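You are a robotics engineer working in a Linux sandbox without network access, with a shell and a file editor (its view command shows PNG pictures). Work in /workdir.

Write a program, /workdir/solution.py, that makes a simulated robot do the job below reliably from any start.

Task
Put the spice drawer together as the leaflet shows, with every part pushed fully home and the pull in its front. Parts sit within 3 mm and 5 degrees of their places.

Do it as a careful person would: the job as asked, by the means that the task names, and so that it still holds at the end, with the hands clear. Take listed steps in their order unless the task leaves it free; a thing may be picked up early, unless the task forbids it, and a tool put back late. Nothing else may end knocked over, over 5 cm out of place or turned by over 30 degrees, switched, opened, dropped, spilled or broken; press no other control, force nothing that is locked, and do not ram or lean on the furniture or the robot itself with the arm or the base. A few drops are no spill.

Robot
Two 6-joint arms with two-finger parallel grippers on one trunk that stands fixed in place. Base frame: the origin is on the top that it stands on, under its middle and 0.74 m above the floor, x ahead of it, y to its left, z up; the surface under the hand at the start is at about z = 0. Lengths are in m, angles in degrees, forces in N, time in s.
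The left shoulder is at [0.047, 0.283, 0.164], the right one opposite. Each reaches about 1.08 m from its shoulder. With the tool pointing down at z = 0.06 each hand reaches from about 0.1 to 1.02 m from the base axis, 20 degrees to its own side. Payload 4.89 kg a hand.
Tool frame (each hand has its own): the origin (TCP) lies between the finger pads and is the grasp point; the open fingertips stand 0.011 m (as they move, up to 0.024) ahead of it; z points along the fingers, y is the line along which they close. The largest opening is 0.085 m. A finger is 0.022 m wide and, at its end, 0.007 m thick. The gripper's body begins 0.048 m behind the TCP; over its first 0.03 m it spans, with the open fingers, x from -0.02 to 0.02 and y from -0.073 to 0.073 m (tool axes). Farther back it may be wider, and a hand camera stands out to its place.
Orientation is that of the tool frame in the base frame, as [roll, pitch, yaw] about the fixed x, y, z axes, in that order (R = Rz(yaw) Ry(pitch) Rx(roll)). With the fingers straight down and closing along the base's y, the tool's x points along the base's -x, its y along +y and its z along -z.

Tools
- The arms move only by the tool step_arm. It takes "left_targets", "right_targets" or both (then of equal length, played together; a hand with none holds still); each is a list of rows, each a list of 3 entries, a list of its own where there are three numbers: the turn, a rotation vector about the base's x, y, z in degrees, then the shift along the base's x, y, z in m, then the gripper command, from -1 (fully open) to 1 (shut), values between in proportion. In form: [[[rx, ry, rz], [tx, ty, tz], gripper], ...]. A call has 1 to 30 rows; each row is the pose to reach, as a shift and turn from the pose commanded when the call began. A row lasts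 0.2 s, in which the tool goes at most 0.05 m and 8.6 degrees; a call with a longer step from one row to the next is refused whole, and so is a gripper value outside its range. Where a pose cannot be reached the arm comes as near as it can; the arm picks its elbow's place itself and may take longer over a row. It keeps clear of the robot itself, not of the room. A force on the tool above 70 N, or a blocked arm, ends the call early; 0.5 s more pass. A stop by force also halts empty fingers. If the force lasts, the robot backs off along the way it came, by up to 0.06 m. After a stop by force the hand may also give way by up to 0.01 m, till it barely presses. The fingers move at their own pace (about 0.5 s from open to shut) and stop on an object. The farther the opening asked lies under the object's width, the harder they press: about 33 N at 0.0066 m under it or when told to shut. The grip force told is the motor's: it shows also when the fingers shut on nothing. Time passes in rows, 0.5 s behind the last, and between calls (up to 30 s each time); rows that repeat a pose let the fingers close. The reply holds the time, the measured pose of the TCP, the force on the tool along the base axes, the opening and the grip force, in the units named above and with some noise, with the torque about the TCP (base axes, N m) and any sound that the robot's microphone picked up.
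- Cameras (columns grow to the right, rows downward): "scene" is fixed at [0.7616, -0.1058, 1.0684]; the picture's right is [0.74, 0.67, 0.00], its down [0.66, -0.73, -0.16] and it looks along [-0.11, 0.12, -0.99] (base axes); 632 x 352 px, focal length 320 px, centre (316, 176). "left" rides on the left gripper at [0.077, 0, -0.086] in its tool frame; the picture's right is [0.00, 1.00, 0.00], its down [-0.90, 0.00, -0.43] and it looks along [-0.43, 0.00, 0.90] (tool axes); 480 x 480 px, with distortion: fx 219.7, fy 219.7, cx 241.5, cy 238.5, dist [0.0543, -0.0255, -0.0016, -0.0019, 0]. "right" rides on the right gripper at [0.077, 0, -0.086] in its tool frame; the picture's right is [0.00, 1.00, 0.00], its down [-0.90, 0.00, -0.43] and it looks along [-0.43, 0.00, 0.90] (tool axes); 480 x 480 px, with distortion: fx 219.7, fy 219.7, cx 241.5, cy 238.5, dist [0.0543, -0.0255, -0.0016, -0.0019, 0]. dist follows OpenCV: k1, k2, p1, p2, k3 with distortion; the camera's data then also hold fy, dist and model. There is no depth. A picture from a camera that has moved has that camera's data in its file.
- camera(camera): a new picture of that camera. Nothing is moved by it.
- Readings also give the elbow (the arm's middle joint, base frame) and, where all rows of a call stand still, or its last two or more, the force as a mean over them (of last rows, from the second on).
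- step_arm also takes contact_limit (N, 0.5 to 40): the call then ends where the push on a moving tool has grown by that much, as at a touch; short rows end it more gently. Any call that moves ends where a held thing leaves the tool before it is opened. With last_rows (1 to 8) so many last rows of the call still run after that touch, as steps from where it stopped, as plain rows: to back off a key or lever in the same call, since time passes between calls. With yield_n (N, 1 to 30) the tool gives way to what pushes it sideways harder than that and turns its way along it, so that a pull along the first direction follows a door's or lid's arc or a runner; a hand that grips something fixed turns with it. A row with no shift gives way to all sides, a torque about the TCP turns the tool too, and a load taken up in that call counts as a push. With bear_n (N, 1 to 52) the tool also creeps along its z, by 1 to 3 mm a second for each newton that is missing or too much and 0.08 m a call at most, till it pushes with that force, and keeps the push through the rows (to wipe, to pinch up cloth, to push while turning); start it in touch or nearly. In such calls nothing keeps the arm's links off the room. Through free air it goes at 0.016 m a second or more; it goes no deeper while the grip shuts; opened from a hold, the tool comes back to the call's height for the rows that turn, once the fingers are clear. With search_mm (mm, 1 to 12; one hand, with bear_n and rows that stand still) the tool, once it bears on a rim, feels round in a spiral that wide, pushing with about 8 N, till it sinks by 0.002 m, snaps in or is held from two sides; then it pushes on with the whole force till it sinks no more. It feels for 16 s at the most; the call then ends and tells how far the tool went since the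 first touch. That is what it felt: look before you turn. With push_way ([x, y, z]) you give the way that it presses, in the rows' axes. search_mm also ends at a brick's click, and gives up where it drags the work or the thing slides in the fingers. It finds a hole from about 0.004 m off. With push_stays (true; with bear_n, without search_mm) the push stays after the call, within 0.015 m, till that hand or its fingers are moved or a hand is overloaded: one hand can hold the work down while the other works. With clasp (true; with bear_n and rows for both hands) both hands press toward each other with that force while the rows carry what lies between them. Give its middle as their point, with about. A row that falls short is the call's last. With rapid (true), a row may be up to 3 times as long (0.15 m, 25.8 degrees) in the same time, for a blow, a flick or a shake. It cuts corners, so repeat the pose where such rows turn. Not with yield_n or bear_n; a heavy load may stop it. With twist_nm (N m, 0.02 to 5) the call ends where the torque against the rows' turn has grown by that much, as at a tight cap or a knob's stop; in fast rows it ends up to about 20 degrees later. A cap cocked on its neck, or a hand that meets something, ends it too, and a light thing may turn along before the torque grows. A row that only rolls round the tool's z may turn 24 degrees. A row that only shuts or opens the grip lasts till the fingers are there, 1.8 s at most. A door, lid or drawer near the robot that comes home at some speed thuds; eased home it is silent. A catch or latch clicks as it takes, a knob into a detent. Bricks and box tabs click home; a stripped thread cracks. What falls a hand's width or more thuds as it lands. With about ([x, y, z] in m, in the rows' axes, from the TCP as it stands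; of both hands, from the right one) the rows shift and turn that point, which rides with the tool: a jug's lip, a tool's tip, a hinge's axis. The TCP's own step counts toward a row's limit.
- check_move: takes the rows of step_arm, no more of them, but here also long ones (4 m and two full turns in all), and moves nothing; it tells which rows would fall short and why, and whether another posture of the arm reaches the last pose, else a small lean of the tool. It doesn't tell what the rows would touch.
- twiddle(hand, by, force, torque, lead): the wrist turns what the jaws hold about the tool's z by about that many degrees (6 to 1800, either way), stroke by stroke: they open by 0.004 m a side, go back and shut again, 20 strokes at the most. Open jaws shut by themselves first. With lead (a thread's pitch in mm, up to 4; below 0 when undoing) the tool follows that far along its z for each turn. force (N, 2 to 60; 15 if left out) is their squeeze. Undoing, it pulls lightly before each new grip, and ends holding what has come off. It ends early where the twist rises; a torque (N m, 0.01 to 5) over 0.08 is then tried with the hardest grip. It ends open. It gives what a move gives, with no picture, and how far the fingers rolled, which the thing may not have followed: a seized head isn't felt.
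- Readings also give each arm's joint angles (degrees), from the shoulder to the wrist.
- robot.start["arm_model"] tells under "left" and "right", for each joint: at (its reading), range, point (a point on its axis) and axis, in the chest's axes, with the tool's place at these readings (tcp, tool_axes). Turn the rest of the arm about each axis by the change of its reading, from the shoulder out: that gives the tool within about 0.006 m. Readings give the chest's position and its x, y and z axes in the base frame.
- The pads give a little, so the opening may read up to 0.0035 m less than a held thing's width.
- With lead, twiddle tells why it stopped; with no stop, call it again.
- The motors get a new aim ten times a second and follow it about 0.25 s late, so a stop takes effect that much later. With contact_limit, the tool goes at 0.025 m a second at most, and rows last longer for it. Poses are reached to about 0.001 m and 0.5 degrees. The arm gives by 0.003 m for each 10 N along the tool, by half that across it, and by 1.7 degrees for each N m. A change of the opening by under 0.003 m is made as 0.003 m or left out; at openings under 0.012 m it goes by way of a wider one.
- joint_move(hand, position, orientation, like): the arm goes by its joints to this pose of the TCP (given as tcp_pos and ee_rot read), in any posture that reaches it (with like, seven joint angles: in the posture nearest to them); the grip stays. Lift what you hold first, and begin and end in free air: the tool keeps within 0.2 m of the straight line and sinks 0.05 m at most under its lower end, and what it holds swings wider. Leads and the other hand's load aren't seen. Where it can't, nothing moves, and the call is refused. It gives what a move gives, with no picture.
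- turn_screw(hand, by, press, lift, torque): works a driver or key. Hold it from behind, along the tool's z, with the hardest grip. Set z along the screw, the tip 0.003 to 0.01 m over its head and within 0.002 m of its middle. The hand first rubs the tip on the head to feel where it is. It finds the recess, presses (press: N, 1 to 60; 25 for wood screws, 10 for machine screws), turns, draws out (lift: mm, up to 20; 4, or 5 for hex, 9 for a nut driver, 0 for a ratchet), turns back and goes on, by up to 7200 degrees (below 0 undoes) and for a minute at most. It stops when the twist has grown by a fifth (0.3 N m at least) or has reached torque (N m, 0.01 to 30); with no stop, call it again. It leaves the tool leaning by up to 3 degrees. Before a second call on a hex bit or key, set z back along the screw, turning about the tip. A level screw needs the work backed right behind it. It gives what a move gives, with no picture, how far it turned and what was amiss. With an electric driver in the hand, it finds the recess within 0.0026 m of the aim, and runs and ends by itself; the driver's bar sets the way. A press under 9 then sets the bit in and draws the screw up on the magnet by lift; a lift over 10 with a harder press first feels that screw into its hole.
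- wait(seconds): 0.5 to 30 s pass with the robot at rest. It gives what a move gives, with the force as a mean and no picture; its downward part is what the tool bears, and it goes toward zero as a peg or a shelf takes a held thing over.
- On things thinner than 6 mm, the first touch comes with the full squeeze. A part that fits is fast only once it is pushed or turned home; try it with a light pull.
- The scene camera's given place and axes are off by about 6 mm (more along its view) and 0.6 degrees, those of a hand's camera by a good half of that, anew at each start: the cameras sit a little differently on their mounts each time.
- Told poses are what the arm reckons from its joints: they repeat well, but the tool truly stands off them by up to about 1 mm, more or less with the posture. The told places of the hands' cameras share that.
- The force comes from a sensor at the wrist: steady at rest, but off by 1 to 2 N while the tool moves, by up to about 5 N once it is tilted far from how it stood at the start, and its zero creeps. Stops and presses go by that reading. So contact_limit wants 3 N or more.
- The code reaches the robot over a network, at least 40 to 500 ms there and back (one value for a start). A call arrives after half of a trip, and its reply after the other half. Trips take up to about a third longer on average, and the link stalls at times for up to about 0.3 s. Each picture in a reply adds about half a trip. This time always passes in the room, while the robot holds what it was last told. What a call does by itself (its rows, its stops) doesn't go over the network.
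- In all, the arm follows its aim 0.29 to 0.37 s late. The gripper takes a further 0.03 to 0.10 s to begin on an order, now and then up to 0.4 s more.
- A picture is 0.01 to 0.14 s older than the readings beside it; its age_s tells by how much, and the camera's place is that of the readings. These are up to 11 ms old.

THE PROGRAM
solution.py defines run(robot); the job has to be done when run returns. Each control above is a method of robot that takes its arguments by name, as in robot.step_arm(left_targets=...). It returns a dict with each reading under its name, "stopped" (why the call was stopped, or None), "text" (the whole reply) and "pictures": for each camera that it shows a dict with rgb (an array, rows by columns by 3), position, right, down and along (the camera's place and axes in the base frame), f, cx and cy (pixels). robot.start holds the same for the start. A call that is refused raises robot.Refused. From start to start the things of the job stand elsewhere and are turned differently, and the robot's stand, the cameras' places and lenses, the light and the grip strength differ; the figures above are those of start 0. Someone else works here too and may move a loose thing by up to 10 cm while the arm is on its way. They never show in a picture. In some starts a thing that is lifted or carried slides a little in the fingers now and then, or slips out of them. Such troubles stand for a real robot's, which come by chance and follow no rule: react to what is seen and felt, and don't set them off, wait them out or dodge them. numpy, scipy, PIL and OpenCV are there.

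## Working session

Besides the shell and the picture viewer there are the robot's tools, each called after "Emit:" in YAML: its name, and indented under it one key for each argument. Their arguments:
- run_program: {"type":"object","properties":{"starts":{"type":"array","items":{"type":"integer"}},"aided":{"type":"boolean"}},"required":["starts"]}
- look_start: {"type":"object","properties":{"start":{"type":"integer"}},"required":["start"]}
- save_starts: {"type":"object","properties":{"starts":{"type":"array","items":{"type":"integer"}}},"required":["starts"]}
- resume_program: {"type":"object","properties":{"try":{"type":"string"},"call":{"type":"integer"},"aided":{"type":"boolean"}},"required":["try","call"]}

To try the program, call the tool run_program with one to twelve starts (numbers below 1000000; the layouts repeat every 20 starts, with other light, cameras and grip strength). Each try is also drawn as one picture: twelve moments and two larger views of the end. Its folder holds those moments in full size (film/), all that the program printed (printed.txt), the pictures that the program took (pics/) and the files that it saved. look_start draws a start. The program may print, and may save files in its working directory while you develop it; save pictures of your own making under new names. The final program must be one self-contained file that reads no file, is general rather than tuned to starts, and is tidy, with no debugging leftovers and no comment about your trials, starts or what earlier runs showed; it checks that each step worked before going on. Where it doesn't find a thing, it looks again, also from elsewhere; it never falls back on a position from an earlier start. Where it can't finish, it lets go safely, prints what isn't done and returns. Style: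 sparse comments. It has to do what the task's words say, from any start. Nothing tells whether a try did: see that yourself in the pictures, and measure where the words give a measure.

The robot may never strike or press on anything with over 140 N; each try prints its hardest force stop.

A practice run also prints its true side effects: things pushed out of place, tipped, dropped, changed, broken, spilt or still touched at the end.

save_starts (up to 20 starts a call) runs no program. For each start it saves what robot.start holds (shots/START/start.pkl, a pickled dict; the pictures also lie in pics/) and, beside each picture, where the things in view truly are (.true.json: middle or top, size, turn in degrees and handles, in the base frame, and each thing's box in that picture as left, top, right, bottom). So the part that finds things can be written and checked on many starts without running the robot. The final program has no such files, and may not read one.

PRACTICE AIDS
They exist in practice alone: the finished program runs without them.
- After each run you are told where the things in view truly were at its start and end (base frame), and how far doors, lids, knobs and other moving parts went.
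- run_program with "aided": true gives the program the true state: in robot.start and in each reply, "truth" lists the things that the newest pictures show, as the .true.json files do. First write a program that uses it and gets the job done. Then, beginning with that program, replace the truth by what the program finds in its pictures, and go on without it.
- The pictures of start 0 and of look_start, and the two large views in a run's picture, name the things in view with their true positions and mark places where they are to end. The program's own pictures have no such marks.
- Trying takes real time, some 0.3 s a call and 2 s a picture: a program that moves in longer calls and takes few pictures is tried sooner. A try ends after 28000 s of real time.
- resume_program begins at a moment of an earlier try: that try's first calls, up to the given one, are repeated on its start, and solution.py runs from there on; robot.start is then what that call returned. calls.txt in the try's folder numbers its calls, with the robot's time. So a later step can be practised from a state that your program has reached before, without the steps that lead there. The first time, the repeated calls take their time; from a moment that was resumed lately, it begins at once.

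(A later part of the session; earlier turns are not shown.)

Emit:
run_program:
  starts: [2]
  aided: true

```text
start 2: the program ran to its end; ended at 393 s after 248 calls; force stops 0; side effects: none; picture: runs/011_start2/film.png
truly, at the start (base frame, m): left drawer side middle [0.521, -0.165, 0.035], turned 90.0 degrees; right drawer side middle [0.521, 0.155, 0.035], turned 90.0 degrees; cedar bottom slat middle [0.455, -0.305, 0.021], turned 93.0 degrees; cedar bottom slat middle [0.54, -0.305, 0.021], turned 88.0 degrees; cedar bottom slat middle [0.625, -0.305, 0.021], turned 92.0 degrees; ash drawer back middle [0.44, 0.285, 0.035], turned 90.0 degrees; long cherry divider middle [0.5, 0.295, 0.027], turned 90.0 degrees; short cherry divider middle [0.56, 0.285, 0.027], turned 90.0 degrees; turned beech pull middle [0.649, 0.251, 0.022], turned 90.0 degrees; walnut drawer front middle [0.614, -0.005, 0.038], turned 90.0 degrees; spice drawer kit board middle [0.55, -0.005, 0.011], turned 90.0 degrees; spice drawer leaflet middle [0.203, -0.023, 0.133], turned 90.0 degrees
truly, at the end (base frame, m): left drawer side middle [0.54, -0.066, 0.035], turned 94.0 degrees; right drawer side middle [0.535, 0.054, 0.035], turned 89.0 degrees; cedar bottom slat middle [0.592, -0.005, 0.017], turned 92.0 degrees; cedar bottom slat middle [0.542, -0.008, 0.015], turned 89.0 degrees; ash drawer back middle [0.457, -0.011, 0.035], turned 86.0 degrees; long cherry divider middle [0.534, -0.013, 0.038], turned 178.0 degrees; short cherry divider middle [0.534, -0.008, 0.057], turned 93.0 degrees; turned beech pull middle [0.65, -0.012, 0.028], turned 98.0 degrees; walnut drawer front middle [0.625, -0.004, 0.038], turned 92.0 degrees; spice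 drawer kit board middle [0.55, -0.005, 0.011], turned 90.0 degrees; spice drawer leaflet middle [0.203, -0.021, 0.133], turned 90.0 degrees
 [0.3 0.6 2.9]
  351 down [ 0.41  0.08  8.37 -0.11  0.09  9.45] [-0.1  0.6  1. ] ['stopped in row 3 (left hand): the force on the tool changed ']
  354 press [1.4  0.03 4.15 0.89 0.04 5.61] [-1.   3.7 17.3] []
  357 look 30 check front 0.25/245 sideP 0.26/137 sideN 0.95/140 back 0.00/0 long 0.85/96 short 0.27/119 slat1 0.11/9 slat2 0.00/0 slat3 0.00/0
  357     sideP [-87.71  57.72  -0.52  -0.14  -0.14   0.42]
  357     sideN [-88.66 -58.82  -0.34  -0.21  -0.04   1.78]
  357     back [-160.69   -1.39   -0.91   -0.2    -0.44   -0.31]
  357     long [-81.19  -0.57  10.04  -0.3    1.41  90.35]
  357     short [-81.21  -0.31  15.95  -1.03   0.41  -1.4 ]
  357     slat1 [-32.08  -0.19   5.26  -0.11   0.03   0.55]
  357     slat2 [-80.47   0.     5.19  -0.04  -0.     0.28]
  357     slat3 [-128.39    0.      5.18   -0.02    0.     -0.04]
SAVED 8 357.3
  366 look 31 pick pull 0.80/66
  371 grip pull None 25.6 [-0.65 -0.   -0.36  0.13  0.35  0.28]
  380 look 32 hover front 0.10/342 sideP 0.13/106 sideN 0.84/74 back 0.00/0 long 0.13/53 short 0.50/6 slat1 0.00/42 slat2 0.00/0 slat3 0.00/0 pull 0.19/70
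  380 inhand [12.    0.28 16.71 -0.13 -0.26  0.29] front [72.01 -1.4   9.    0.01 -0.01  1.56]
SAVED s9 379.6
  382 pull -2 [[ 2.29 -0.25 -0.32]] [0.9 0.7 0.6] []
  383 pull 2 [[-1.4   0.35 -0.31]] [0.8 0.9 0. ] []
  385 pull 4 [[-3.9   0.22 -0.21]] [-0.1  0.2  0. ] []
  386 pull 7 [[-6.7   0.29 -0.31]] [0.9 1.1 0.1] []
  388 pull 10 [[-9.4   0.37 -0.31]] [1.1 0.7 0. ] []
  389 pull 13 [[-13.19   0.57  -0.5 ]] [-0.2 -0.1 -0.1] []
  389 look 33 entered front 0.10/325 sideP 0.24/134 sideN 0.66/129 back 0.00/0 long 0.20/64 short 0.12/124 slat1 0.30/40 slat2 0.21/19 slat3 0.00/0 pull 0.27/15
  389 front [72.7  -1.69  9.    0.01 -0.    1.56] [14.1   1.01 31.78 -0.28 -0.14 -0.09]
  393 look 34 check front 0.15/237 sideP 1.00/12 sideN 0.00/0 back 0.00/0 long 0.00/0 short 0.00/0 slat1 0.00/0 slat2 0.00/0 slat3 0.00/0 pull 0.13/61
  393     sideP [-87.88  59.45  -0.49  -0.23  -0.18   1.17]
  393     sideN [-88.72 -58.68  -0.44   0.15   0.07   2.11]
  393     back [-160.69   -1.39   -0.91   -0.2    -0.44   -0.31]
  393     long [-81.18  -0.78  10.04  -0.29   1.4   90.38]
  393     short [-81.48  -0.37  15.97  -1.02   0.39  -1.39]
  393     slat1 [-31.86  -0.19   5.26  -0.11   0.03   0.57]
  393     slat2 [-80.39   0.     5.19  -0.04  -0.     0.22]
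  393     slat3 [-128.39    0.      5.18   -0.02    0.     -0.04]
  393     pull [13.92  0.91 31.77 -0.28 -0.11 -0.18]
SAVED 9 392.7
```

```bash
cd /workdir; cat runs/011_start2/printed.txt | grep -v ' look ' | cut -c1-150 | head -120
```

```text
SAVED 0 42.8
   54 grip sideP None 10.0 [-0.36 -0.38 -0.08 -0.05  0.09 -0.06]
   63 inhand [40.22 -0.   42.32 -0.17 -0.31 -0.06] front [64.68 -0.85  9.01 -0.01  0.06  0.06]
   66 peck 52.6 0 0 [-0.37 -0.05 48.68] [ 1.2 -0.2 -0.5]
   69 down [-0.39 -0.07  1.48] [ 0.1 -0.4 -0.6] []
   71 press [ 0.24  0.01 -0.05] [-2.9  0.6  8.5] []
   74     sideP [-88.03  57.61  -1.1   -0.12  -0.08   0.18]
SAVED 1 74.0
   86 grip sideN None 10.0 [ 0.48  0.61 -0.2  -0.34  0.13 -0.15]
   94 inhand [39.69 -1.41 41.19  0.36 -0.    0.23] front [64.66 -1.44  9.    0.    0.07 -0.01]
   97 peck 52.6 0 0 [-0.4  -0.09 48.86] [ 0.8 -0.3 -0.4]
  100 down [0.11 0.13 2.56] [1.  0.  0.1] []
  102 press [0.35 0.28 0.5 ] [ 1.3 -0.4 10.1] []
  105     sideP [-87.77  56.91  -0.94   0.11   0.01   0.52]
  105     sideN [-88.2  -57.91   0.23  -0.52   0.1    0.31]
SAVED 2 105.4
  120 grip slat1 None 48.0 [ 0.33  0.08  0.15 -0.3   0.04  0.19]
  128 inhand [-0.69 -0.88 18.56  0.72  0.2  89.89] front [65.01 -1.35  8.98  0.01 -0.03 -0.11]
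  132 peck 0 0 [ 3.26 -0.02 -0.42  3.7  -0.02 -0.19] [-0.7 -0.3  0.6]
  132 front [66.73 -1.11  8.98  0.   -0.06 -0.07] [-196.02    0.44    4.28   -0.91   -0.37   -0.47]
  137 slid [52.14  0.37 -0.63 52.05  0.38  1.21] [-1.1 -0.7  0.5] None
  138     sideP [-87.66  56.61  -0.95  -0.01   0.01   1.05]
  138     sideN [-88.52 -57.72   0.02  -0.27   0.07   0.23]
  138     slat1 [-148.44   -1.55    3.79   -0.55   -0.     -0.97]
  151 pushed [-62.62  -0.52  26.81   0.14   0.19  90.21] [-1.2 -0.6  0.7] None []
  153 front [68.14 -1.3   8.99  0.01  0.07 -0.22]
  153     sideP [-87.35  57.12  -0.92  -0.01   0.06   1.33]
  153     sideN [-88.53 -58.28  -0.02  -0.17   0.34   0.78]
  153     slat1 [-32.51   0.03   5.22   0.     0.01   0.03]
SAVED 3 153.2
  167 grip slat2 None 48.0 [ 0.19 -0.12  0.8  -0.17  0.16  0.12]
  175 inhand [-0.85 -0.05 17.56  0.46  0.13 89.95] front [68.15 -1.27  9.   -0.01  0.01  0.07]
  179 peck 0 0 [ 4.8   0.34 -0.2   3.71  0.35  0.01] [ 0.3 -0.6  0. ]
  179 front [68.19 -1.12  9.    0.   -0.04  0.19] [-194.01    0.69    4.95   -0.3     0.21   -1.44]
  184 slid [52.69  0.12 -0.43 51.22  0.13  0.13] [ 0.5 -1.   2.1] None
  185     sideP [-87.37  57.33  -0.96   0.     0.03   1.26]
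  185     sideN [-88.84 -58.2   -0.03  -0.22   0.28   1.57]
  185     slat1 [-32.06  -0.19   5.26  -0.11   0.03   0.56]
  185     slat2 [-147.23   -1.95    4.05   -0.04    0.63   -2.03]
  195 pushed [-111.62   -0.59   27.05    0.02    0.14   89.64] [ 0.4 -0.2 -0.1] None []
  198 front [69.97 -0.41  8.99  0.02 -0.07  0.95]
  198     sideP [-87.39  57.78  -0.81  -0.03  -0.11   0.86]
  198     sideN [-88.41 -58.87  -0.17  -0.26   0.18   1.42]
  198     slat1 [-32.06  -0.19   5.26  -0.11   0.03   0.56]
  198     slat2 [-80.54   0.     5.18   0.01  -0.01  -0.15]
SAVED 4 197.6
  212 grip slat3 None 48.0 [ 0.26  0.05  0.83 -0.1   0.05  0.05]
  220 inhand [-0.63 -0.31 18.    0.16  0.03 90.15] front [69.89 -0.14  9.   -0.   -0.01  0.91]
  224 peck 0 0 [ 4.39 -0.14 -0.29  3.93 -0.14 -0.11] [-0.6 -0.7  0.5]
  224 front [69.85  0.19  9.   -0.   -0.02  1.05] [-193.46   -0.31    3.33   -0.15    0.58   -0.81]
  229 slid [51.94 -1.26 -1.27 51.88 -1.26 -0.95] [-1.2  0.  -0.4] None
  230     sideP [-87.39  57.17  -0.83  -0.06  -0.14   0.77]
  230     sideN [-88.49 -58.46  -0.14  -0.13   0.04   1.35]
  230     slat1 [-32.06  -0.19   5.26  -0.11   0.03   0.56]
  230     slat2 [-80.51   0.     5.19  -0.04  -0.     0.29]
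  230     slat3 [-147.09   -3.58    4.64    0.11    0.71   -1.25]
  237 pushed [-159.32   -0.59   27.34    0.3     0.16   89.7 ] [ 0.3 -0.2  0.5] None []
  240 front [71.32 -0.73  9.01  0.01  0.01  1.41]
  240     sideP [-87.48  57.9   -0.71  -0.1   -0.13   0.61]
  240     sideN [-88.45 -59.16  -0.25  -0.24   0.04   1.42]
  240     slat1 [-32.06  -0.19   5.26  -0.11   0.03   0.56]
  240     slat2 [-80.48   0.     5.2   -0.04  -0.     0.31]
  240     slat3 [-128.91    0.      5.2    -0.      0.01    0.07]
SAVED 5 239.9
  255 grip back None 10.0 [-0.55 -0.2  -0.32 -0.13 -0.02 -0.06]
  262 inhand [  0.45   0.01  44.2   -0.08  -0.17 -89.96] front [70.93 -1.    9.02  0.01  0.02  1.28]
  266 peck 52 0 0 [ 0.24 -0.08 48.15  0.34 -0.07 48.63] [-0.4  0.9  0.5]
  269 down [ 0.14 -0.13  0.95  0.24 -0.13  1.43] [0.5 0.4 0.1] []
  271 press [ 0.53 -0.57  0.15  0.63 -0.57  0.44] [-2.1  1.9 12.3] []
  274     sideP [-87.44  58.26  -0.62  -0.01  -0.12   0.51]
  274     sideN [-88.39 -59.32  -0.21  -0.18  -0.1    1.62]
  274     back [-159.84   -1.69   -0.99   -0.14   -0.45   -0.06]
  274     slat1 [-32.06  -0.19   5.26  -0.11   0.03   0.56]
  274     slat2 [-80.48   0.     5.2   -0.04  -0.     0.3 ]
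  274     slat3 [-128.67    0.      5.2    -0.      0.01    0.15]
SAVED 6 273.8
  286 grip long None 6.0 [ 0.29  0.46  0.61 -0.07 -0.2   0.07]
  294 inhand [ -0.93  -0.27  36.86   0.12   0.   -90.23] front [71.13 -0.65  8.99 -0.01  0.02  1.14]
  298 peck 46.8 0 0 [-0.15  0.55 44.18 -0.47  0.55 43.04] [1.  0.4 0. ]
  300 peck 40.4 0 0 [ 0.02 -0.36 38.48 -0.3  -0.35 37.34] [ 1.  -0.2  0. ]
  303 down [-0.29 -0.14  2.38 -0.61 -0.14  1.24] [ 0.6 -0.8 -0.3] []
  305 press [-0.3  -0.7   0.66 -0.62 -0.7   0.57] [-2.1  1.2 11.7] []
  308     sideP [-87.93  57.78  -0.66  -0.09  -0.12   0.53]
  308     sideN [-88.59 -59.18  -0.24  -0.2   -0.07   1.62]
  308     back [-160.17   -1.21   -0.93   -0.17   -0.37    0.07]
  308     long [-80.96  -0.91   9.91  -0.45   1.25  91.08]
  308     slat1 [-32.06  -0.19   5.26  -0.11   0.03   0.56]
  308     slat2 [-80.47   0.     5.19  -0.04  -0.     0.28]
  308     slat3 [-128.44    0.      5.19   -0.02    0.     -0.04]
SAVED 7 307.9
  321 grip short None 6.0 [ 0.35  0.81  0.44  0.13 -0.4  -0.01]
  329 inhand [-20.49  -0.17  38.03  -0.82   0.36 -89.85] front [71.68 -0.75  9.03  0.01  0.07  1.48]
  332 peck 40.8 0 0 [ 0.47 -0.42 39.18  0.15 -0.42 39.88] [-0.5  0.6  3.5]
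  336 peck 40.8 0 0 [ 0.77 -0.62 38.88  0.45 -0.62 39.58] [-0.3  1.5  4.4]
  339 peck 40.8 0 0.6 [ 0.66  0.37 38.31  0.33  0.38 39.58] [0.7 0.5 2.9]
  342 peck 17.7 0 0 [ 1.23 -0.28 15.98  0.72 -0.28 16.68] [-0.7  1.1  5.3]
  346 peck 17.7 0 0 [ 0.42 -0.66 16.08 -0.09 -0.66 16.78] [-0.2  1.6  3.8]
  350 peck 17.7 0 0.6 [ 0.06  0.3  15.36 -0.28  0.31 16.45] [0.3 0.6 2.9]
  351 down [ 0.41  0.08  8.37 -0.11  0.09  9.45] [-0.1  0.6  1. ] ['stopped in row 3 (left hand): the force on the tool changed ']
  354 press [1.4  0.03 4.15 0.89 0.04 5.61] [-1.   3.7 17.3] []
  357     sideP [-87.71  57.72  -0.52  -0.14  -0.14   0.42]
  357     sideN [-88.66 -58.82  -0.34  -0.21  -0.04   1.78]
  357     back [-160.69   -1.39   -0.91   -0.2    -0.44   -0.31]
  357     long [-81.19  -0.57  10.04  -0.3    1.41  90.35]
  357     short [-81.21  -0.31  15.95  -1.03   0.41  -1.4 ]
  357     slat1 [-32.08  -0.19   5.26  -0.11   0.03   0.55]
  357     slat2 [-80.47   0.     5.19  -0.04  -0.     0.28]
  357     slat3 [-128.39    0.      5.18   -0.02    0.     -0.04]
SAVED 8 357.3
  371 grip pull None 25.6 [-0.65 -0.   -0.36  0.13  0.35  0.28]
  380 inhand [12.    0.28 16.71 -0.13 -0.26  0.29] front [72.01 -1.4   9.    0.01 -0.01  1.56]
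SAVED s9 379.6
  382 pull -2 [[ 2.29 -0.25 -0.32]] [0.9 0.7 0.6] []
  383 pull 2 [[-1.4   0.35 -0.31]] [0.8 0.9 0. ] []
  385 pull 4 [[-3.9   0.22 -0.21]] [-0.1  0.2  0. ] []
  386 pull 7 [[-6.7   0.29 -0.31]] [0.9 1.1 0.1] []
  388 pull 10 [[-9.4   0.37 -0.31]] [1.1 0.7 0. ] []
  389 pull 13 [[-13.19   0.57  -0.5 ]] [-0.2 -0.1 -0.1] []
  389 front [72.7  -1.69  9.    0.01 -0.    1.56] [14.1   1.01 31.78 -0.28 -0.14 -0.09]
  393     sideP [-87.88  59.45  -0.49  -0.23  -0.18   1.17]
```

```bash
cd /workdir && ls -la . src dev runs && cat src/a_geom.py src/b_kit.py
```

```text
.:
total 68
drwxr-xr-x  9 agent agent  4096 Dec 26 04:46 .
drwxr-xr-x 22 root  root   4096 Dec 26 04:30 ..
drwxr-xr-x  2 agent agent  4096 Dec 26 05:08 dev
drwxr-xr-x  2 agent agent  4096 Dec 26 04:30 pics
drwxr-xr-x 12 agent agent  4096 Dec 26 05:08 runs
drwxr-xr-x 22 agent agent  4096 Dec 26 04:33 shots
-rw-r--r--  1 agent agent 32755 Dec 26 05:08 solution.py
drwxr-xr-x  2 agent agent  4096 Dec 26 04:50 src
drwxr-xr-x  3 agent agent  4096 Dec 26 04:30 start0
drwxr-xr-x  2 agent agent  4096 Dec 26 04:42 v

dev:
total 80
drwxr-xr-x 2 agent agent  4096 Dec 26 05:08 .
drwxr-xr-x 9 agent agent  4096 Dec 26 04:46 ..
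-rw-r--r-- 1 agent agent 14572 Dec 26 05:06 cams.pkl
-rw-r--r-- 1 agent agent  2747 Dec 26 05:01 dbg.py
-rw-r--r-- 1 agent agent  7867 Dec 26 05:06 dims.py
-rw-r--r-- 1 agent agent   764 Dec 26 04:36 e1.py
-rw-r--r-- 1 agent agent  1836 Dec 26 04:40 e2.py
-rw-r--r-- 1 agent agent  2611 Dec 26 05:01 e3.py
-rw-r--r-- 1 agent agent  1060 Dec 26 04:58 e4.py
-rw-r--r-- 1 agent agent  9590 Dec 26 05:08 e5.py
-rw-r--r-- 1 agent agent  2185 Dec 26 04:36 lib.py
-rw-r--r-- 1 agent agent   678 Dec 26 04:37 mont.py
-rw-r--r-- 1 agent agent   510 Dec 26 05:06 o1.py
-rw-r--r-- 1 agent agent  1986 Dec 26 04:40 ortho.py

runs:
total 48
drwxr-xr-x 12 agent agent 4096 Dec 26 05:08 .
drwxr-xr-x  9 agent agent 4096 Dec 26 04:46 ..
drwxr-xr-x  3 agent agent 4096 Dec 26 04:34 002_start1
drwxr-xr-x  4 agent agent 4096 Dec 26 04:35 003_start0
drwxr-xr-x  4 agent agent 4096 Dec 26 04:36 004_start0
drwxr-xr-x  4 agent agent 4096 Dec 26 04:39 005_start2
drwxr-xr-x  4 agent agent 4096 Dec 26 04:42 006_start2
drwxr-xr-x  4 agent agent 4096 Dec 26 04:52 007_start2
drwxr-xr-x  4 agent agent 4096 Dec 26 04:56 008_start2
drwxr-xr-x  4 agent agent 4096 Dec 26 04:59 009_start0
drwxr-xr-x  4 agent agent 4096 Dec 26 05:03 010_start2
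drwxr-xr-x  4 agent agent 4096 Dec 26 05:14 011_start2

src:
total 36
drwxr-xr-x 2 agent agent 4096 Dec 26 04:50 .
drwxr-xr-x 9 agent agent 4096 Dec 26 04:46 ..
-rw-r--r-- 1 agent agent 3936 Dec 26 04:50 a_geom.py
-rw-r--r-- 1 agent agent 2073 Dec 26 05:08 b_kit.py
-rw-r--r-- 1 agent agent 9157 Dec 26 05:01 c_vision.py
-rw-r--r-- 1 agent agent 5252 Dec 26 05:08 d_arm.py
"""Assembles the spice drawer kit with two arms. Lengths are in mm, angles in degrees, forces in N."""
import cv2
import numpy as np
from scipy.spatial import ConvexHull, cKDTree
from scipy.spatial.transform import Rotation


# ---------------------------------------------------------------- poses

def pose(shift=(0, 0, 0), turn=(0, 0, 0)):
    T = np.eye(4)
    T[:3, :3] = Rotation.from_rotvec(np.radians(turn)).as_matrix()
    T[:3, 3] = shift
    return T


def at(x=0.0, y=0.0, z=0.0, yaw=0.0):
    return pose((x, y, z), (0, 0, yaw))


def inv(T):
    out = np.eye(4)
    out[:3, :3] = T[:3, :3].T
    out[:3, 3] = -T[:3, :3].T @ T[:3, 3]
    return out


def apply(T, points):
    return np.asarray(points, float) @ T[:3, :3].T + T[:3, 3]


def turn_of(T):
    return Rotation.from_matrix(T[:3, :3]).as_rotvec(degrees=True)


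def yaw_of(T):
    return np.degrees(np.arctan2(T[1, 0], T[0, 0]))


def wrap(angle):
    return (angle + 180) % 360 - 180


def norm(v):
    return np.linalg.norm(v, axis=-1)


# ---------------------------------------------------------------- shapes

def box(x, y, z):
    return np.array([(a, b, c) for a in x for b in y for c in z], float)


def upright(outline, z):
    return np.array([(a, b, c) for a, b in outline for c in z], float)


def lathe(profile, sides=24):
    angles = np.arange(sides) * 2 * np.pi / sides
    return np.array([(x, r * np.cos(a), r * np.sin(a)) for x, r in profile for a in angles])


def hull_planes(points):
    hull = ConvexHull(points)
    _, first, face = np.unique(np.round(hull.equations, 4) + 0.0, axis=0, return_index=True, return_inverse=True)
    return hull, hull.equations[first], face.ravel()


class Shape:
    """A union of convex solids, with points sampled along its outer edges."""

    def __init__(self, solids, spacing=2.0):
        self.solids = solids
        self.corners = np.vstack(solids)
        self.low, self.high = self.corners.min(0), self.corners.max(0)
        self.middle = (self.low + self.high) / 2
        hulls = [hull_planes(s) for s in solids]
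        self.planes = [h[1] for h in hulls]
        points, ways, faces, source = [], [], [], []
        for k, (hull, planes, face) in enumerate(hulls):
            for i, triangle in enumerate(hull.simplices):
                for corner, j in enumerate(hull.neighbors[i]):
                    if face[i] >= face[j]:
                        continue
                    ia, ib = np.delete(triangle, corner)
                    a, b = solids[k][ia], solids[k][ib]
                    n = max(1, round(norm(b - a) / spacing))
                    t = (np.arange(n) + 0.5) / n
                    p = a + t[:, None] * (b - a)
                    free = np.ones(n, bool)
                    for m, other in enumerate(self.planes):
                        if m != k:
                            free &= (p @ other[:, :3].T + other[:, 3]).max(1) > 0.02
                    points += list(p[free])
                    ways += [(b - a) / norm(b - a)] * free.sum()
                    faces += [(planes[face[i], :3], planes[face[j], :3])] * free.sum()
                    source += [(k, ia, ib, u) for u in t[free]]
        self.points, self.ways, self.faces = np.array(points), np.array(ways), np.array(faces)
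        self.source = source
        self.sharp = (self.faces[:, 0] * self.faces[:, 1]).sum(1) < 0.5

    def hides(self, eye, points, margin=0.0):
        """Which of the points are hidden from the eye; both are in the shape's frame."""
        hidden = np.zeros(len(points), bool)
        for planes in self.planes:
            start = points @ planes[:, :3].T + planes[:, 3] + 0.03 - margin
            rate = (eye - points) @ planes[:, :3].T
            t = -start / np.where(np.abs(rate) < 1e-9, 1e-9, rate)
            enter = np.where(rate < 0, t, 0).max(1)
            leave = np.where(rate > -1e-9, t, 1).min(1)
            hidden |= enter < leave
        return hidden


# The parts stand on z = 0 of their own frames. The drawer's frame is that of its front, x pointing out of it.
BOARD_TOP = 9.0
BOARD_SIZE = (340.0, 860.0)
SIDE_Y = 57.1
HOLE_Z = 32.2


def front_solids():
    solids = [box((-0.7, 9), (-70, 70), (0, 58)), box((-5.1, -0.7), (-3.4, 3.4), (0, 58)),
              box((-9, -5.1), (-3.4, 3.4), (0, 10.5))]
    for s in (1, -1):
        inner = [(-9, s * (SIDE_Y - 3.4)), (-0.7, s * (SIDE_Y - 5.05))]
        outer = [(-9, s * (SIDE_Y + 3.4)), (-0.7, s * (SIDE_Y + 5.05))]
        solids += [upright(inner + [(-9, s * 3.4), (-0.7, s * 3.4)], (0, 58)),
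                   upright(outer + [(-9, s * 70), (-0.7, s * 70)], (0, 58)), upright(inner + outer, (0, 5))]
    return solids


def side_solids(s):
    solids = [box((-87, 78.6), (0, 5), (0, 52)), upright([(78.6, -3), (78.6, 3), (87, 4.6), (87, -4.6)], (5.4, 52))]
    solids += [box(x, (y, 0), (11.6, 52)) for x, y in
               (((-87, -77.4), -5), ((-77.4, -66.6), -1), ((-66.6, 2.6), -5), ((2.6, 9.4), -2), ((9.4, 78.6), -5))]
    solids += [box(x, (y, 0), (0, 5)) for x, y in (((-87, -77.4), -5), ((-77.4, -66.6), -1), ((-66.6, 78.6), -5))]
    return [p * (1, s, 1) for p in solids]


def notched_solids(half_thick, half_length, height, *middle):
    x = (-half_thick, half_thick)
    return [box(x, (-half_length, -3.45), (0, height)), box(x, (3.45, half_length), (0, height))] + \
        [box(mx, (-3.45, 3.45), mz) for mx, mz in middle]


FRONT = Shape(front_solids())
SIDES = {s: Shape(side_solids(s)) for s in (1, -1)}
BACK = Shape(notched_solids(4.9, 55.7, 51.6, ((-4.9, 1), (0, 51.6))))
LONG = Shape(notched_solids(2.9, 76, 35.7, ((-2.9, 2.9), (0, 18))))
SHORT = Shape(notched_solids(2.9, 54.6, 35.7, ((-2.9, 2.9), (18, 35.7))))
SLAT = Shape([np.vstack([box((-24.15, 24.15), (-56.5, 56.5), (1, 4.9)), box((-22.7, 22.7), (-56.5, 56.5), (0, 5.9))])])
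PULL = Shape([lathe([(-19, 4.2), (-18, 5), (-7, 5)]), lathe([(-7, 8.5), (-5, 8.5), (-1, 5.6)]), lathe([(-1, 5.6), (3, 6.6)]),
              lathe([(3, 6.6), (6.8, 13), (15.2, 13), (19, 9.3)])], spacing=1.0)
```

```bash
cd /workdir && cat src/c_vision.py src/d_arm.py
```

```text
# ---------------------------------------------------------------- pictures and pose fitting

class Link:
    """A pose that a fit may adjust."""

    def __init__(self, T):
        self.T = np.array(T, float)


def chain_pose(chain):
    T = np.eye(4)
    for link in chain:
        T = T @ link.T
    return T


class Part(Link):
    """T is the pose on its parent: the base (None), an arm that holds it, or the drawer's front."""

    def __init__(self, name, shape, wood, place=None):
        super().__init__(np.eye(4))
        self.name, self.shape, self.wood, self.place = name, shape, wood, place
        self.parent = None
        self.known = False

    def chain(self, view=None):
        if self.parent is None:
            return [self]
        if isinstance(self.parent, Part):
            return self.parent.chain(view) + [self]
        return [view.tools[self.parent] if view else Link(self.parent.pose), self]

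    def pose(self, view=None):
        return chain_pose(self.chain(view))

    def attach(self, parent):
        T = self.pose()
        self.parent = parent
        self.T = inv(chain_pose(self.chain()[:-1])) @ T


def camera_pose(picture):
    T = np.eye(4)
    T[:3, :3] = Rotation.from_matrix(np.array([picture[k] for k in ("right", "down", "along")]).T).as_matrix()
    T[:3, 3] = 1000 * np.asarray(picture["position"])
    return T


def hand_shape(width):
    """The room that a gripper and its wrist take, in the tool frame."""
    w, tip = width / 2, fingertip(width)
    solids = [box((-40, 40), (-45, 45), (-260, -70)), box((-22, 22), (-46, 46), (-70, -46)), box((40, 100), (-24, 24), (-135, -92))]
    for s in (1, -1):
        solids += [box((-11.5, 11.5), (s * (w - 0.3), s * (w + 9)), (tip - 39, tip + 0.5)),
                   np.vstack([box((-20, 20), (s * (w + 2), s * (w + 27)), (tip - 60, tip - 44)),
                              box((-14, 14), (s * (w + 2), s * (w + 15)), (tip - 36,)),
                              box((-20, 20), (s * 8, s * (50 + 0.6 * w)), (-75, -55))])]
    return Shape(solids, spacing=15)


def fingertip(width):
    """How far the fingertips stand ahead of the TCP."""
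    return np.sqrt(57.15 ** 2 - (width / 2 - 5.3) ** 2) - 33.4


class View:
    """A picture with the poses of the camera and of both hands."""

    def __init__(self, picture, arm, tools, hands):
        self.rgb = np.asarray(picture["rgb"])
        self.ycc = cv2.GaussianBlur(cv2.cvtColor(self.rgb.astype(np.float32), cv2.COLOR_RGB2YCrCb), (0, 0), 0.6)
        self.size = np.array(self.rgb.shape[1::-1])
        self.focal = np.array([picture["f"], picture.get("fy", picture["f"])])
        self.centre = np.array([picture["cx"], picture["cy"]])
        self.dist = picture.get("dist", np.zeros(5))
        self.arm, self.tools, self.hands = arm, tools, hands
        self.chain = [tools[arm], arm.mount] if arm else [Link(camera_pose(picture))]

    def pose(self):
        return chain_pose(self.chain)

    def pixels(self, q):
        """Pixels of points given in the camera's frame; far outside the picture for points that it can't see."""
        depth = np.maximum(q[..., 2], 1e-3)
        x, y = np.clip(q[..., 0] / depth, -1.5, 1.5), np.clip(q[..., 1] / depth, -1.5, 1.5)
        k1, k2, p1, p2, k3 = self.dist
        r = np.minimum(x * x + y * y, 2.6)
        f = 1 + r * (k1 + r * (k2 + r * k3))
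        uv = np.stack([x * f + 2 * p1 * x * y + p2 * (r + 2 * x * x), y * f + p1 * (r + 2 * y * y) + 2 * p2 * x * y], -1)
        return np.where(q[..., 2:] > 5, uv * self.focal + self.centre, -1000)

    def inside(self, uv, border=4):
        return ((uv > border) & (uv < self.size - 1 - border)).all(-1)

    def clear(self, points, parts):
        """Which of the points (base frame) neither a part nor a hand hides."""
        eye = self.pose()[:3, 3]
        left = np.arange(len(points))
        blocks = [(self.hands[a], self.tools[a].T, 0.7) for a in self.tools] + [(p.shape, p.pose(self), 0) for p in parts]
        for shape, T, margin in blocks:
            local = inv(T)
            e, p = apply(local, eye), apply(local, points[left])
            way = p - e
            t = np.clip(way @ (shape.middle - e) / (way * way).sum(1), 0, 1)
            near = np.nonzero(norm(e + t[:, None] * way - shape.middle) < norm(shape.high - shape.middle) + 1)[0]
            left = np.delete(left, near[shape.hides(e, p[near], margin)])
        clear = np.zeros(len(points), bool)
        clear[left] = True
        return clear

    def edges(self, wanted, parts):
        """Per wanted part, the edge samples that should show here, well apart from other edges."""
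        camera = self.pose()
        found = []
        for part in wanted:
            shape, T = part.shape, part.pose(self)
            facing = np.einsum("nkd,nd->nk", shape.faces, apply(inv(T), camera[:3, 3]) - shape.points) > 0
            uv = self.pixels(apply(inv(camera) @ T, shape.points))
            i = np.nonzero(self.inside(uv) & ((facing[:, 0] != facing[:, 1]) | (facing[:, 0] & shape.sharp)))[0]
            i = i[self.clear(apply(T, shape.points[i]), parts)]
            along = self.pixels(apply(inv(camera) @ T, shape.points[i] + 0.1 * shape.ways[i])) - uv[i]
            found.append((part, i, uv[i], along[:, ::-1] * (-1, 1) / np.maximum(norm(along), 1e-9)[:, None]))
        uv, normal = (np.vstack([f[k] for f in found]) for k in (2, 3))
        pairs = cKDTree(uv).query_pairs(4.5, output_type="ndarray")
        alone = np.ones(len(uv), bool)
        for k in (0, 1):
            gap = np.abs(((uv[pairs[:, 0]] - uv[pairs[:, 1]]) * normal[pairs[:, k]]).sum(1))
            parallel = np.abs((normal[pairs[:, 0]] * normal[pairs[:, 1]]).sum(1)) > 0.8
            alone[pairs[(gap > 0.4) & (gap < 3) & parallel, k]] = False
        keep = np.split(alone, np.cumsum([len(f[1]) for f in found])[:-1])
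        return [(part, i[k], uv[k], normal[k]) for (part, i, uv, normal), k in zip(found, keep) if k.sum() > 2]

    def offsets(self, uv, normal, reach):
        """Signed distance in pixels to the likeliest edge along each normal, and that edge's strength."""
        s = np.arange(-reach - 1, reach + 1.01, 0.25)
        profile = 0
        for k in (-1, 0, 1):
            m = ((uv + k * normal[:, ::-1] * (1, -1))[:, None] + s[:, None] * normal[:, None]).astype(np.float32)
            profile = profile + cv2.remap(self.ycc, m[..., 0], m[..., 1], cv2.INTER_CUBIC, borderMode=cv2.BORDER_REPLICATE) / 3
        slope, s = norm(profile[:, 4:] - profile[:, :-4]), s[2:-2]
        mid = slope[:, 1:-1]
        score = ((mid >= slope[:, :-2]) & (mid > slope[:, 2:])) * np.minimum(mid, 20 + 0.2 * mid) * np.exp(-0.5 * (s[1:-1] / reach) ** 2)
        best, rows = score.argmax(1) + 1, np.arange(len(uv))
        a, b, c = (slope[rows, best + k] for k in (-1, 0, 1))
        seen = score.max(1) > 2.5
        return np.where(seen, s[best] + 0.125 * (a - c) / np.minimum(a - 2 * b + c, -1e-6), reach), b * seen


def fit(views, wanted, parts, free, reaches=(4, 2.5, 1.5, 1.5)):
    """Moves the free links (link: its six standard deviations) until the wanted parts' edges lie on those in the views.

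    Returns for each wanted part the share of its edges that are met, and how many samples could be seen."""
    links = list(free)
    before = [link.T.copy() for link in links]
    stiffness = 1 / np.concatenate([free[link] for link in links]).astype(float) ** 2
    for reach in reaches:
        moved = [inv(T) @ link.T for T, link in zip(before, links)]
        H = np.diag(stiffness)
        g = -stiffness * np.concatenate([np.r_[T[:3, 3], turn_of(T)] for T in moved])
        tally = {part: np.zeros(2) for part in wanted}
        for view in views:
            camera = view.pose()
            for part, i, uv, normal in view.edges(wanted, parts):
                error, strength = view.offsets(uv, normal, reach)
                tally[part] += ((np.abs(error) < 0.7) & (strength > 0)).sum(), len(i)
                weight = np.minimum(strength / 15, 1) ** 2 / (1 + (4 * error / reach) ** 2) ** 2 / (0.4 * reach) ** 2
                world = apply(part.pose(view), part.shape.points[i])
                q = apply(inv(camera), world)
                slope = np.stack([((view.pixels(q + 0.01 * d) - uv) * normal).sum(1) for d in np.eye(3)], 1) / 0.01
                slope = slope @ camera[:3, :3].T
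                J = np.zeros((len(i), len(g)))
                for chain, sign in ((part.chain(view), 1), (view.chain, -1)):
                    for n, link in enumerate(chain):
                        if link in free:
                            frame = chain_pose(chain[:n + 1])
                            local, k = slope @ frame[:3, :3], 6 * links.index(link)
                            J[:, k:k + 6] += sign * np.c_[local, np.radians(np.cross(apply(inv(frame), world), local))]
                H += J.T @ (J * weight[:, None])
                g += J.T @ (weight * error)
        for link, step in zip(links, np.linalg.solve(H, g).reshape(-1, 6)):
            link.T = link.T @ pose(step[:3], step[3:])
    return {part: (met / max(count, 1), int(count)) for part, (met, count) in tally.items()}


# ---------------------------------------------------------------- arms

DOWN = pose(turn=(0, 180, 0))
STEADY = (0.5, 0.5, 0.5, 0.06, 0.06, 0.06)
CLEAR_Z = 130.0


def hand(x=0.0, y=0.0, z=0.0, heading=0.0, lean=0.0, pitch=0.0):
    """A tool pose with the fingers down, the camera behind it as seen along the heading."""
    return at(x, y, z, heading) @ pose(turn=(lean, 0, 0)) @ pose(turn=(0, -pitch, 0)) @ DOWN


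def from_angles(position, angles):
    T = pose(position)
    T[:3, :3] = Rotation.from_euler("xyz", angles, degrees=True).as_matrix()
    return T


def angles_of(T):
    return Rotation.from_matrix(T[:3, :3]).as_euler("xyz", degrees=True)


def snap(T):
    """The arm takes its aims in whole millimetres and half degrees."""
    return from_angles(np.round(T[:3, 3]), np.round(2 * angles_of(T)) / 2)


def distance(A, B):
    return norm(A[:3, 3] - B[:3, 3]) + norm(turn_of(A @ inv(B)))


def between(A, B, pace, swing):
    shift, turn = B[:3, 3] - A[:3, 3], turn_of(B @ inv(A))
    n = max(1, int(np.ceil(max(norm(shift) / pace, norm(turn) / swing) - 1e-6)))
    steps = np.tile(np.eye(4), (n, 1, 1))
    shares = np.arange(1, n + 1)[:, None] / n
    steps[:, :3, :3] = Rotation.from_rotvec(shares * turn, degrees=True).as_matrix() @ A[:3, :3]
    steps[:, :3, 3] = A[:3, 3] + shares * shift
    return list(steps)


class Arm:
    def __init__(self, rig, name):
        self.rig, self.name = rig, name
        self.side = 1 if name == "left" else -1
        self.command = -1.0
        self.aim = self.pose
        self.foot = 1000 * (np.array(rig.robot.start["arm_model"][name]["point"][0]) + rig.state["chest position"])[:2]
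        self.error = np.eye(4)
        self.told_mount = inv(self.pose) @ camera_pose(rig.state["pictures"][name])
        self.mount = Link(self.told_mount)

    def read(self, key):
        return self.rig.state[f"{self.name}_{key}"]

    @property
    def pose(self):
        return from_angles(1000 * np.array(self.read("tcp_pos")), self.read("ee_rot"))

    @property
    def width(self):
        return 1000 * self.read("gripper_width")

    @property
    def force(self):
        return np.array(self.read("contact_force"))

    def play(self, poses, **options):
        """Runs the poses as rows; tells why they were stopped, if they were."""
        base = self.aim
        rows = [[turn_of(T @ inv(base)).tolist(), ((T[:3, 3] - base[:3, 3]) / 1000).tolist(), self.command] for T in poses]
        self.rig.state = self.rig.robot.step_arm(**{self.name + "_targets": rows}, **options)
        stopped = self.rig.state["stopped"]
        self.aim = poses[-1]
        if stopped:
            path = [T for a, b in zip([base] + poses, poses) for T in between(a, b, 0.1, 0.1)]
            self.aim = min(path, key=lambda T: distance(T, self.pose))
        if distance(self.aim, self.pose) > 15 and (stopped or norm(self.force) < 10):
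            self.aim = self.pose
        return stopped

    def go(self, *targets, pace=35.0, rest=0, **options):
        stops = [self.aim] + [snap(T) for T in targets]
        poses = [T for a, b in zip(stops, stops[1:]) for T in between(a, b, pace, 7.5)] + stops[-1:] * rest
        for k in range(0, len(poses), 30):
            stopped = self.play(poses[k:k + 30], **options)
            if stopped:
                return stopped

    def shift(self, shift, **options):
        return self.go(pose(shift) @ self.aim, **options)

    def twist(self, T):
        """How far the wrist is turned from its middle at this pose."""
        way = T[:2, 3] - self.foot
        return wrap(yaw_of(T @ DOWN) - self.azimuth(way))

    def azimuth(self, way):
        return np.degrees(np.arctan2(way[1], way[0]) + self.side * np.arcsin(min(127 / norm(way), 1)))

    def travel(self, T, rest=2):
        """Goes up clear of the work, across, and down to T, turning the way that the wrist allows."""
        start = self.aim
        if distance(start, T) < 12:
            return self.go(T, rest=rest)
        top = max(CLEAR_Z, min(start[2, 3], T[2, 3]))
        up, over = (at(z=max(top - P[2, 3], 0)) @ P for P in (start, T))
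        stops = [up, over, T]
        if abs(self.twist(up) - self.twist(over)) > 110:
            middle = (up[:3, 3] + over[:3, 3]) / 2
            stops.insert(1, hand(*middle, (self.twist(up) + self.twist(over)) / 2 + self.azimuth(middle[:2] - self.foot)))
        return self.go(*stops, rest=rest)

    def set_opening(self, width):
        self.command = float(np.clip(1 - 2 * width / 85, -1, 1))
        self.play([self.aim])


class Rig:
    def __init__(self, robot):
        self.robot, self.state = robot, robot.start
        self.left, self.right = self.arms = [Arm(self, "left"), Arm(self, "right")]

    def views(self, *cameras, pictures=None):
        tools = {arm: Link(arm.pose) for arm in self.arms}
        hands = {arm: hand_shape(arm.width) for arm in self.arms}
        views = []
        for arm in cameras:
            name = arm.name if arm else "scene"
            picture = (pictures or self.robot.camera(camera=name)["pictures"])[name]
            if arm:
                tools[arm].T = camera_pose(picture) @ inv(arm.told_mount)
            views.append(View(picture, arm, tools, hands))
        return views
```

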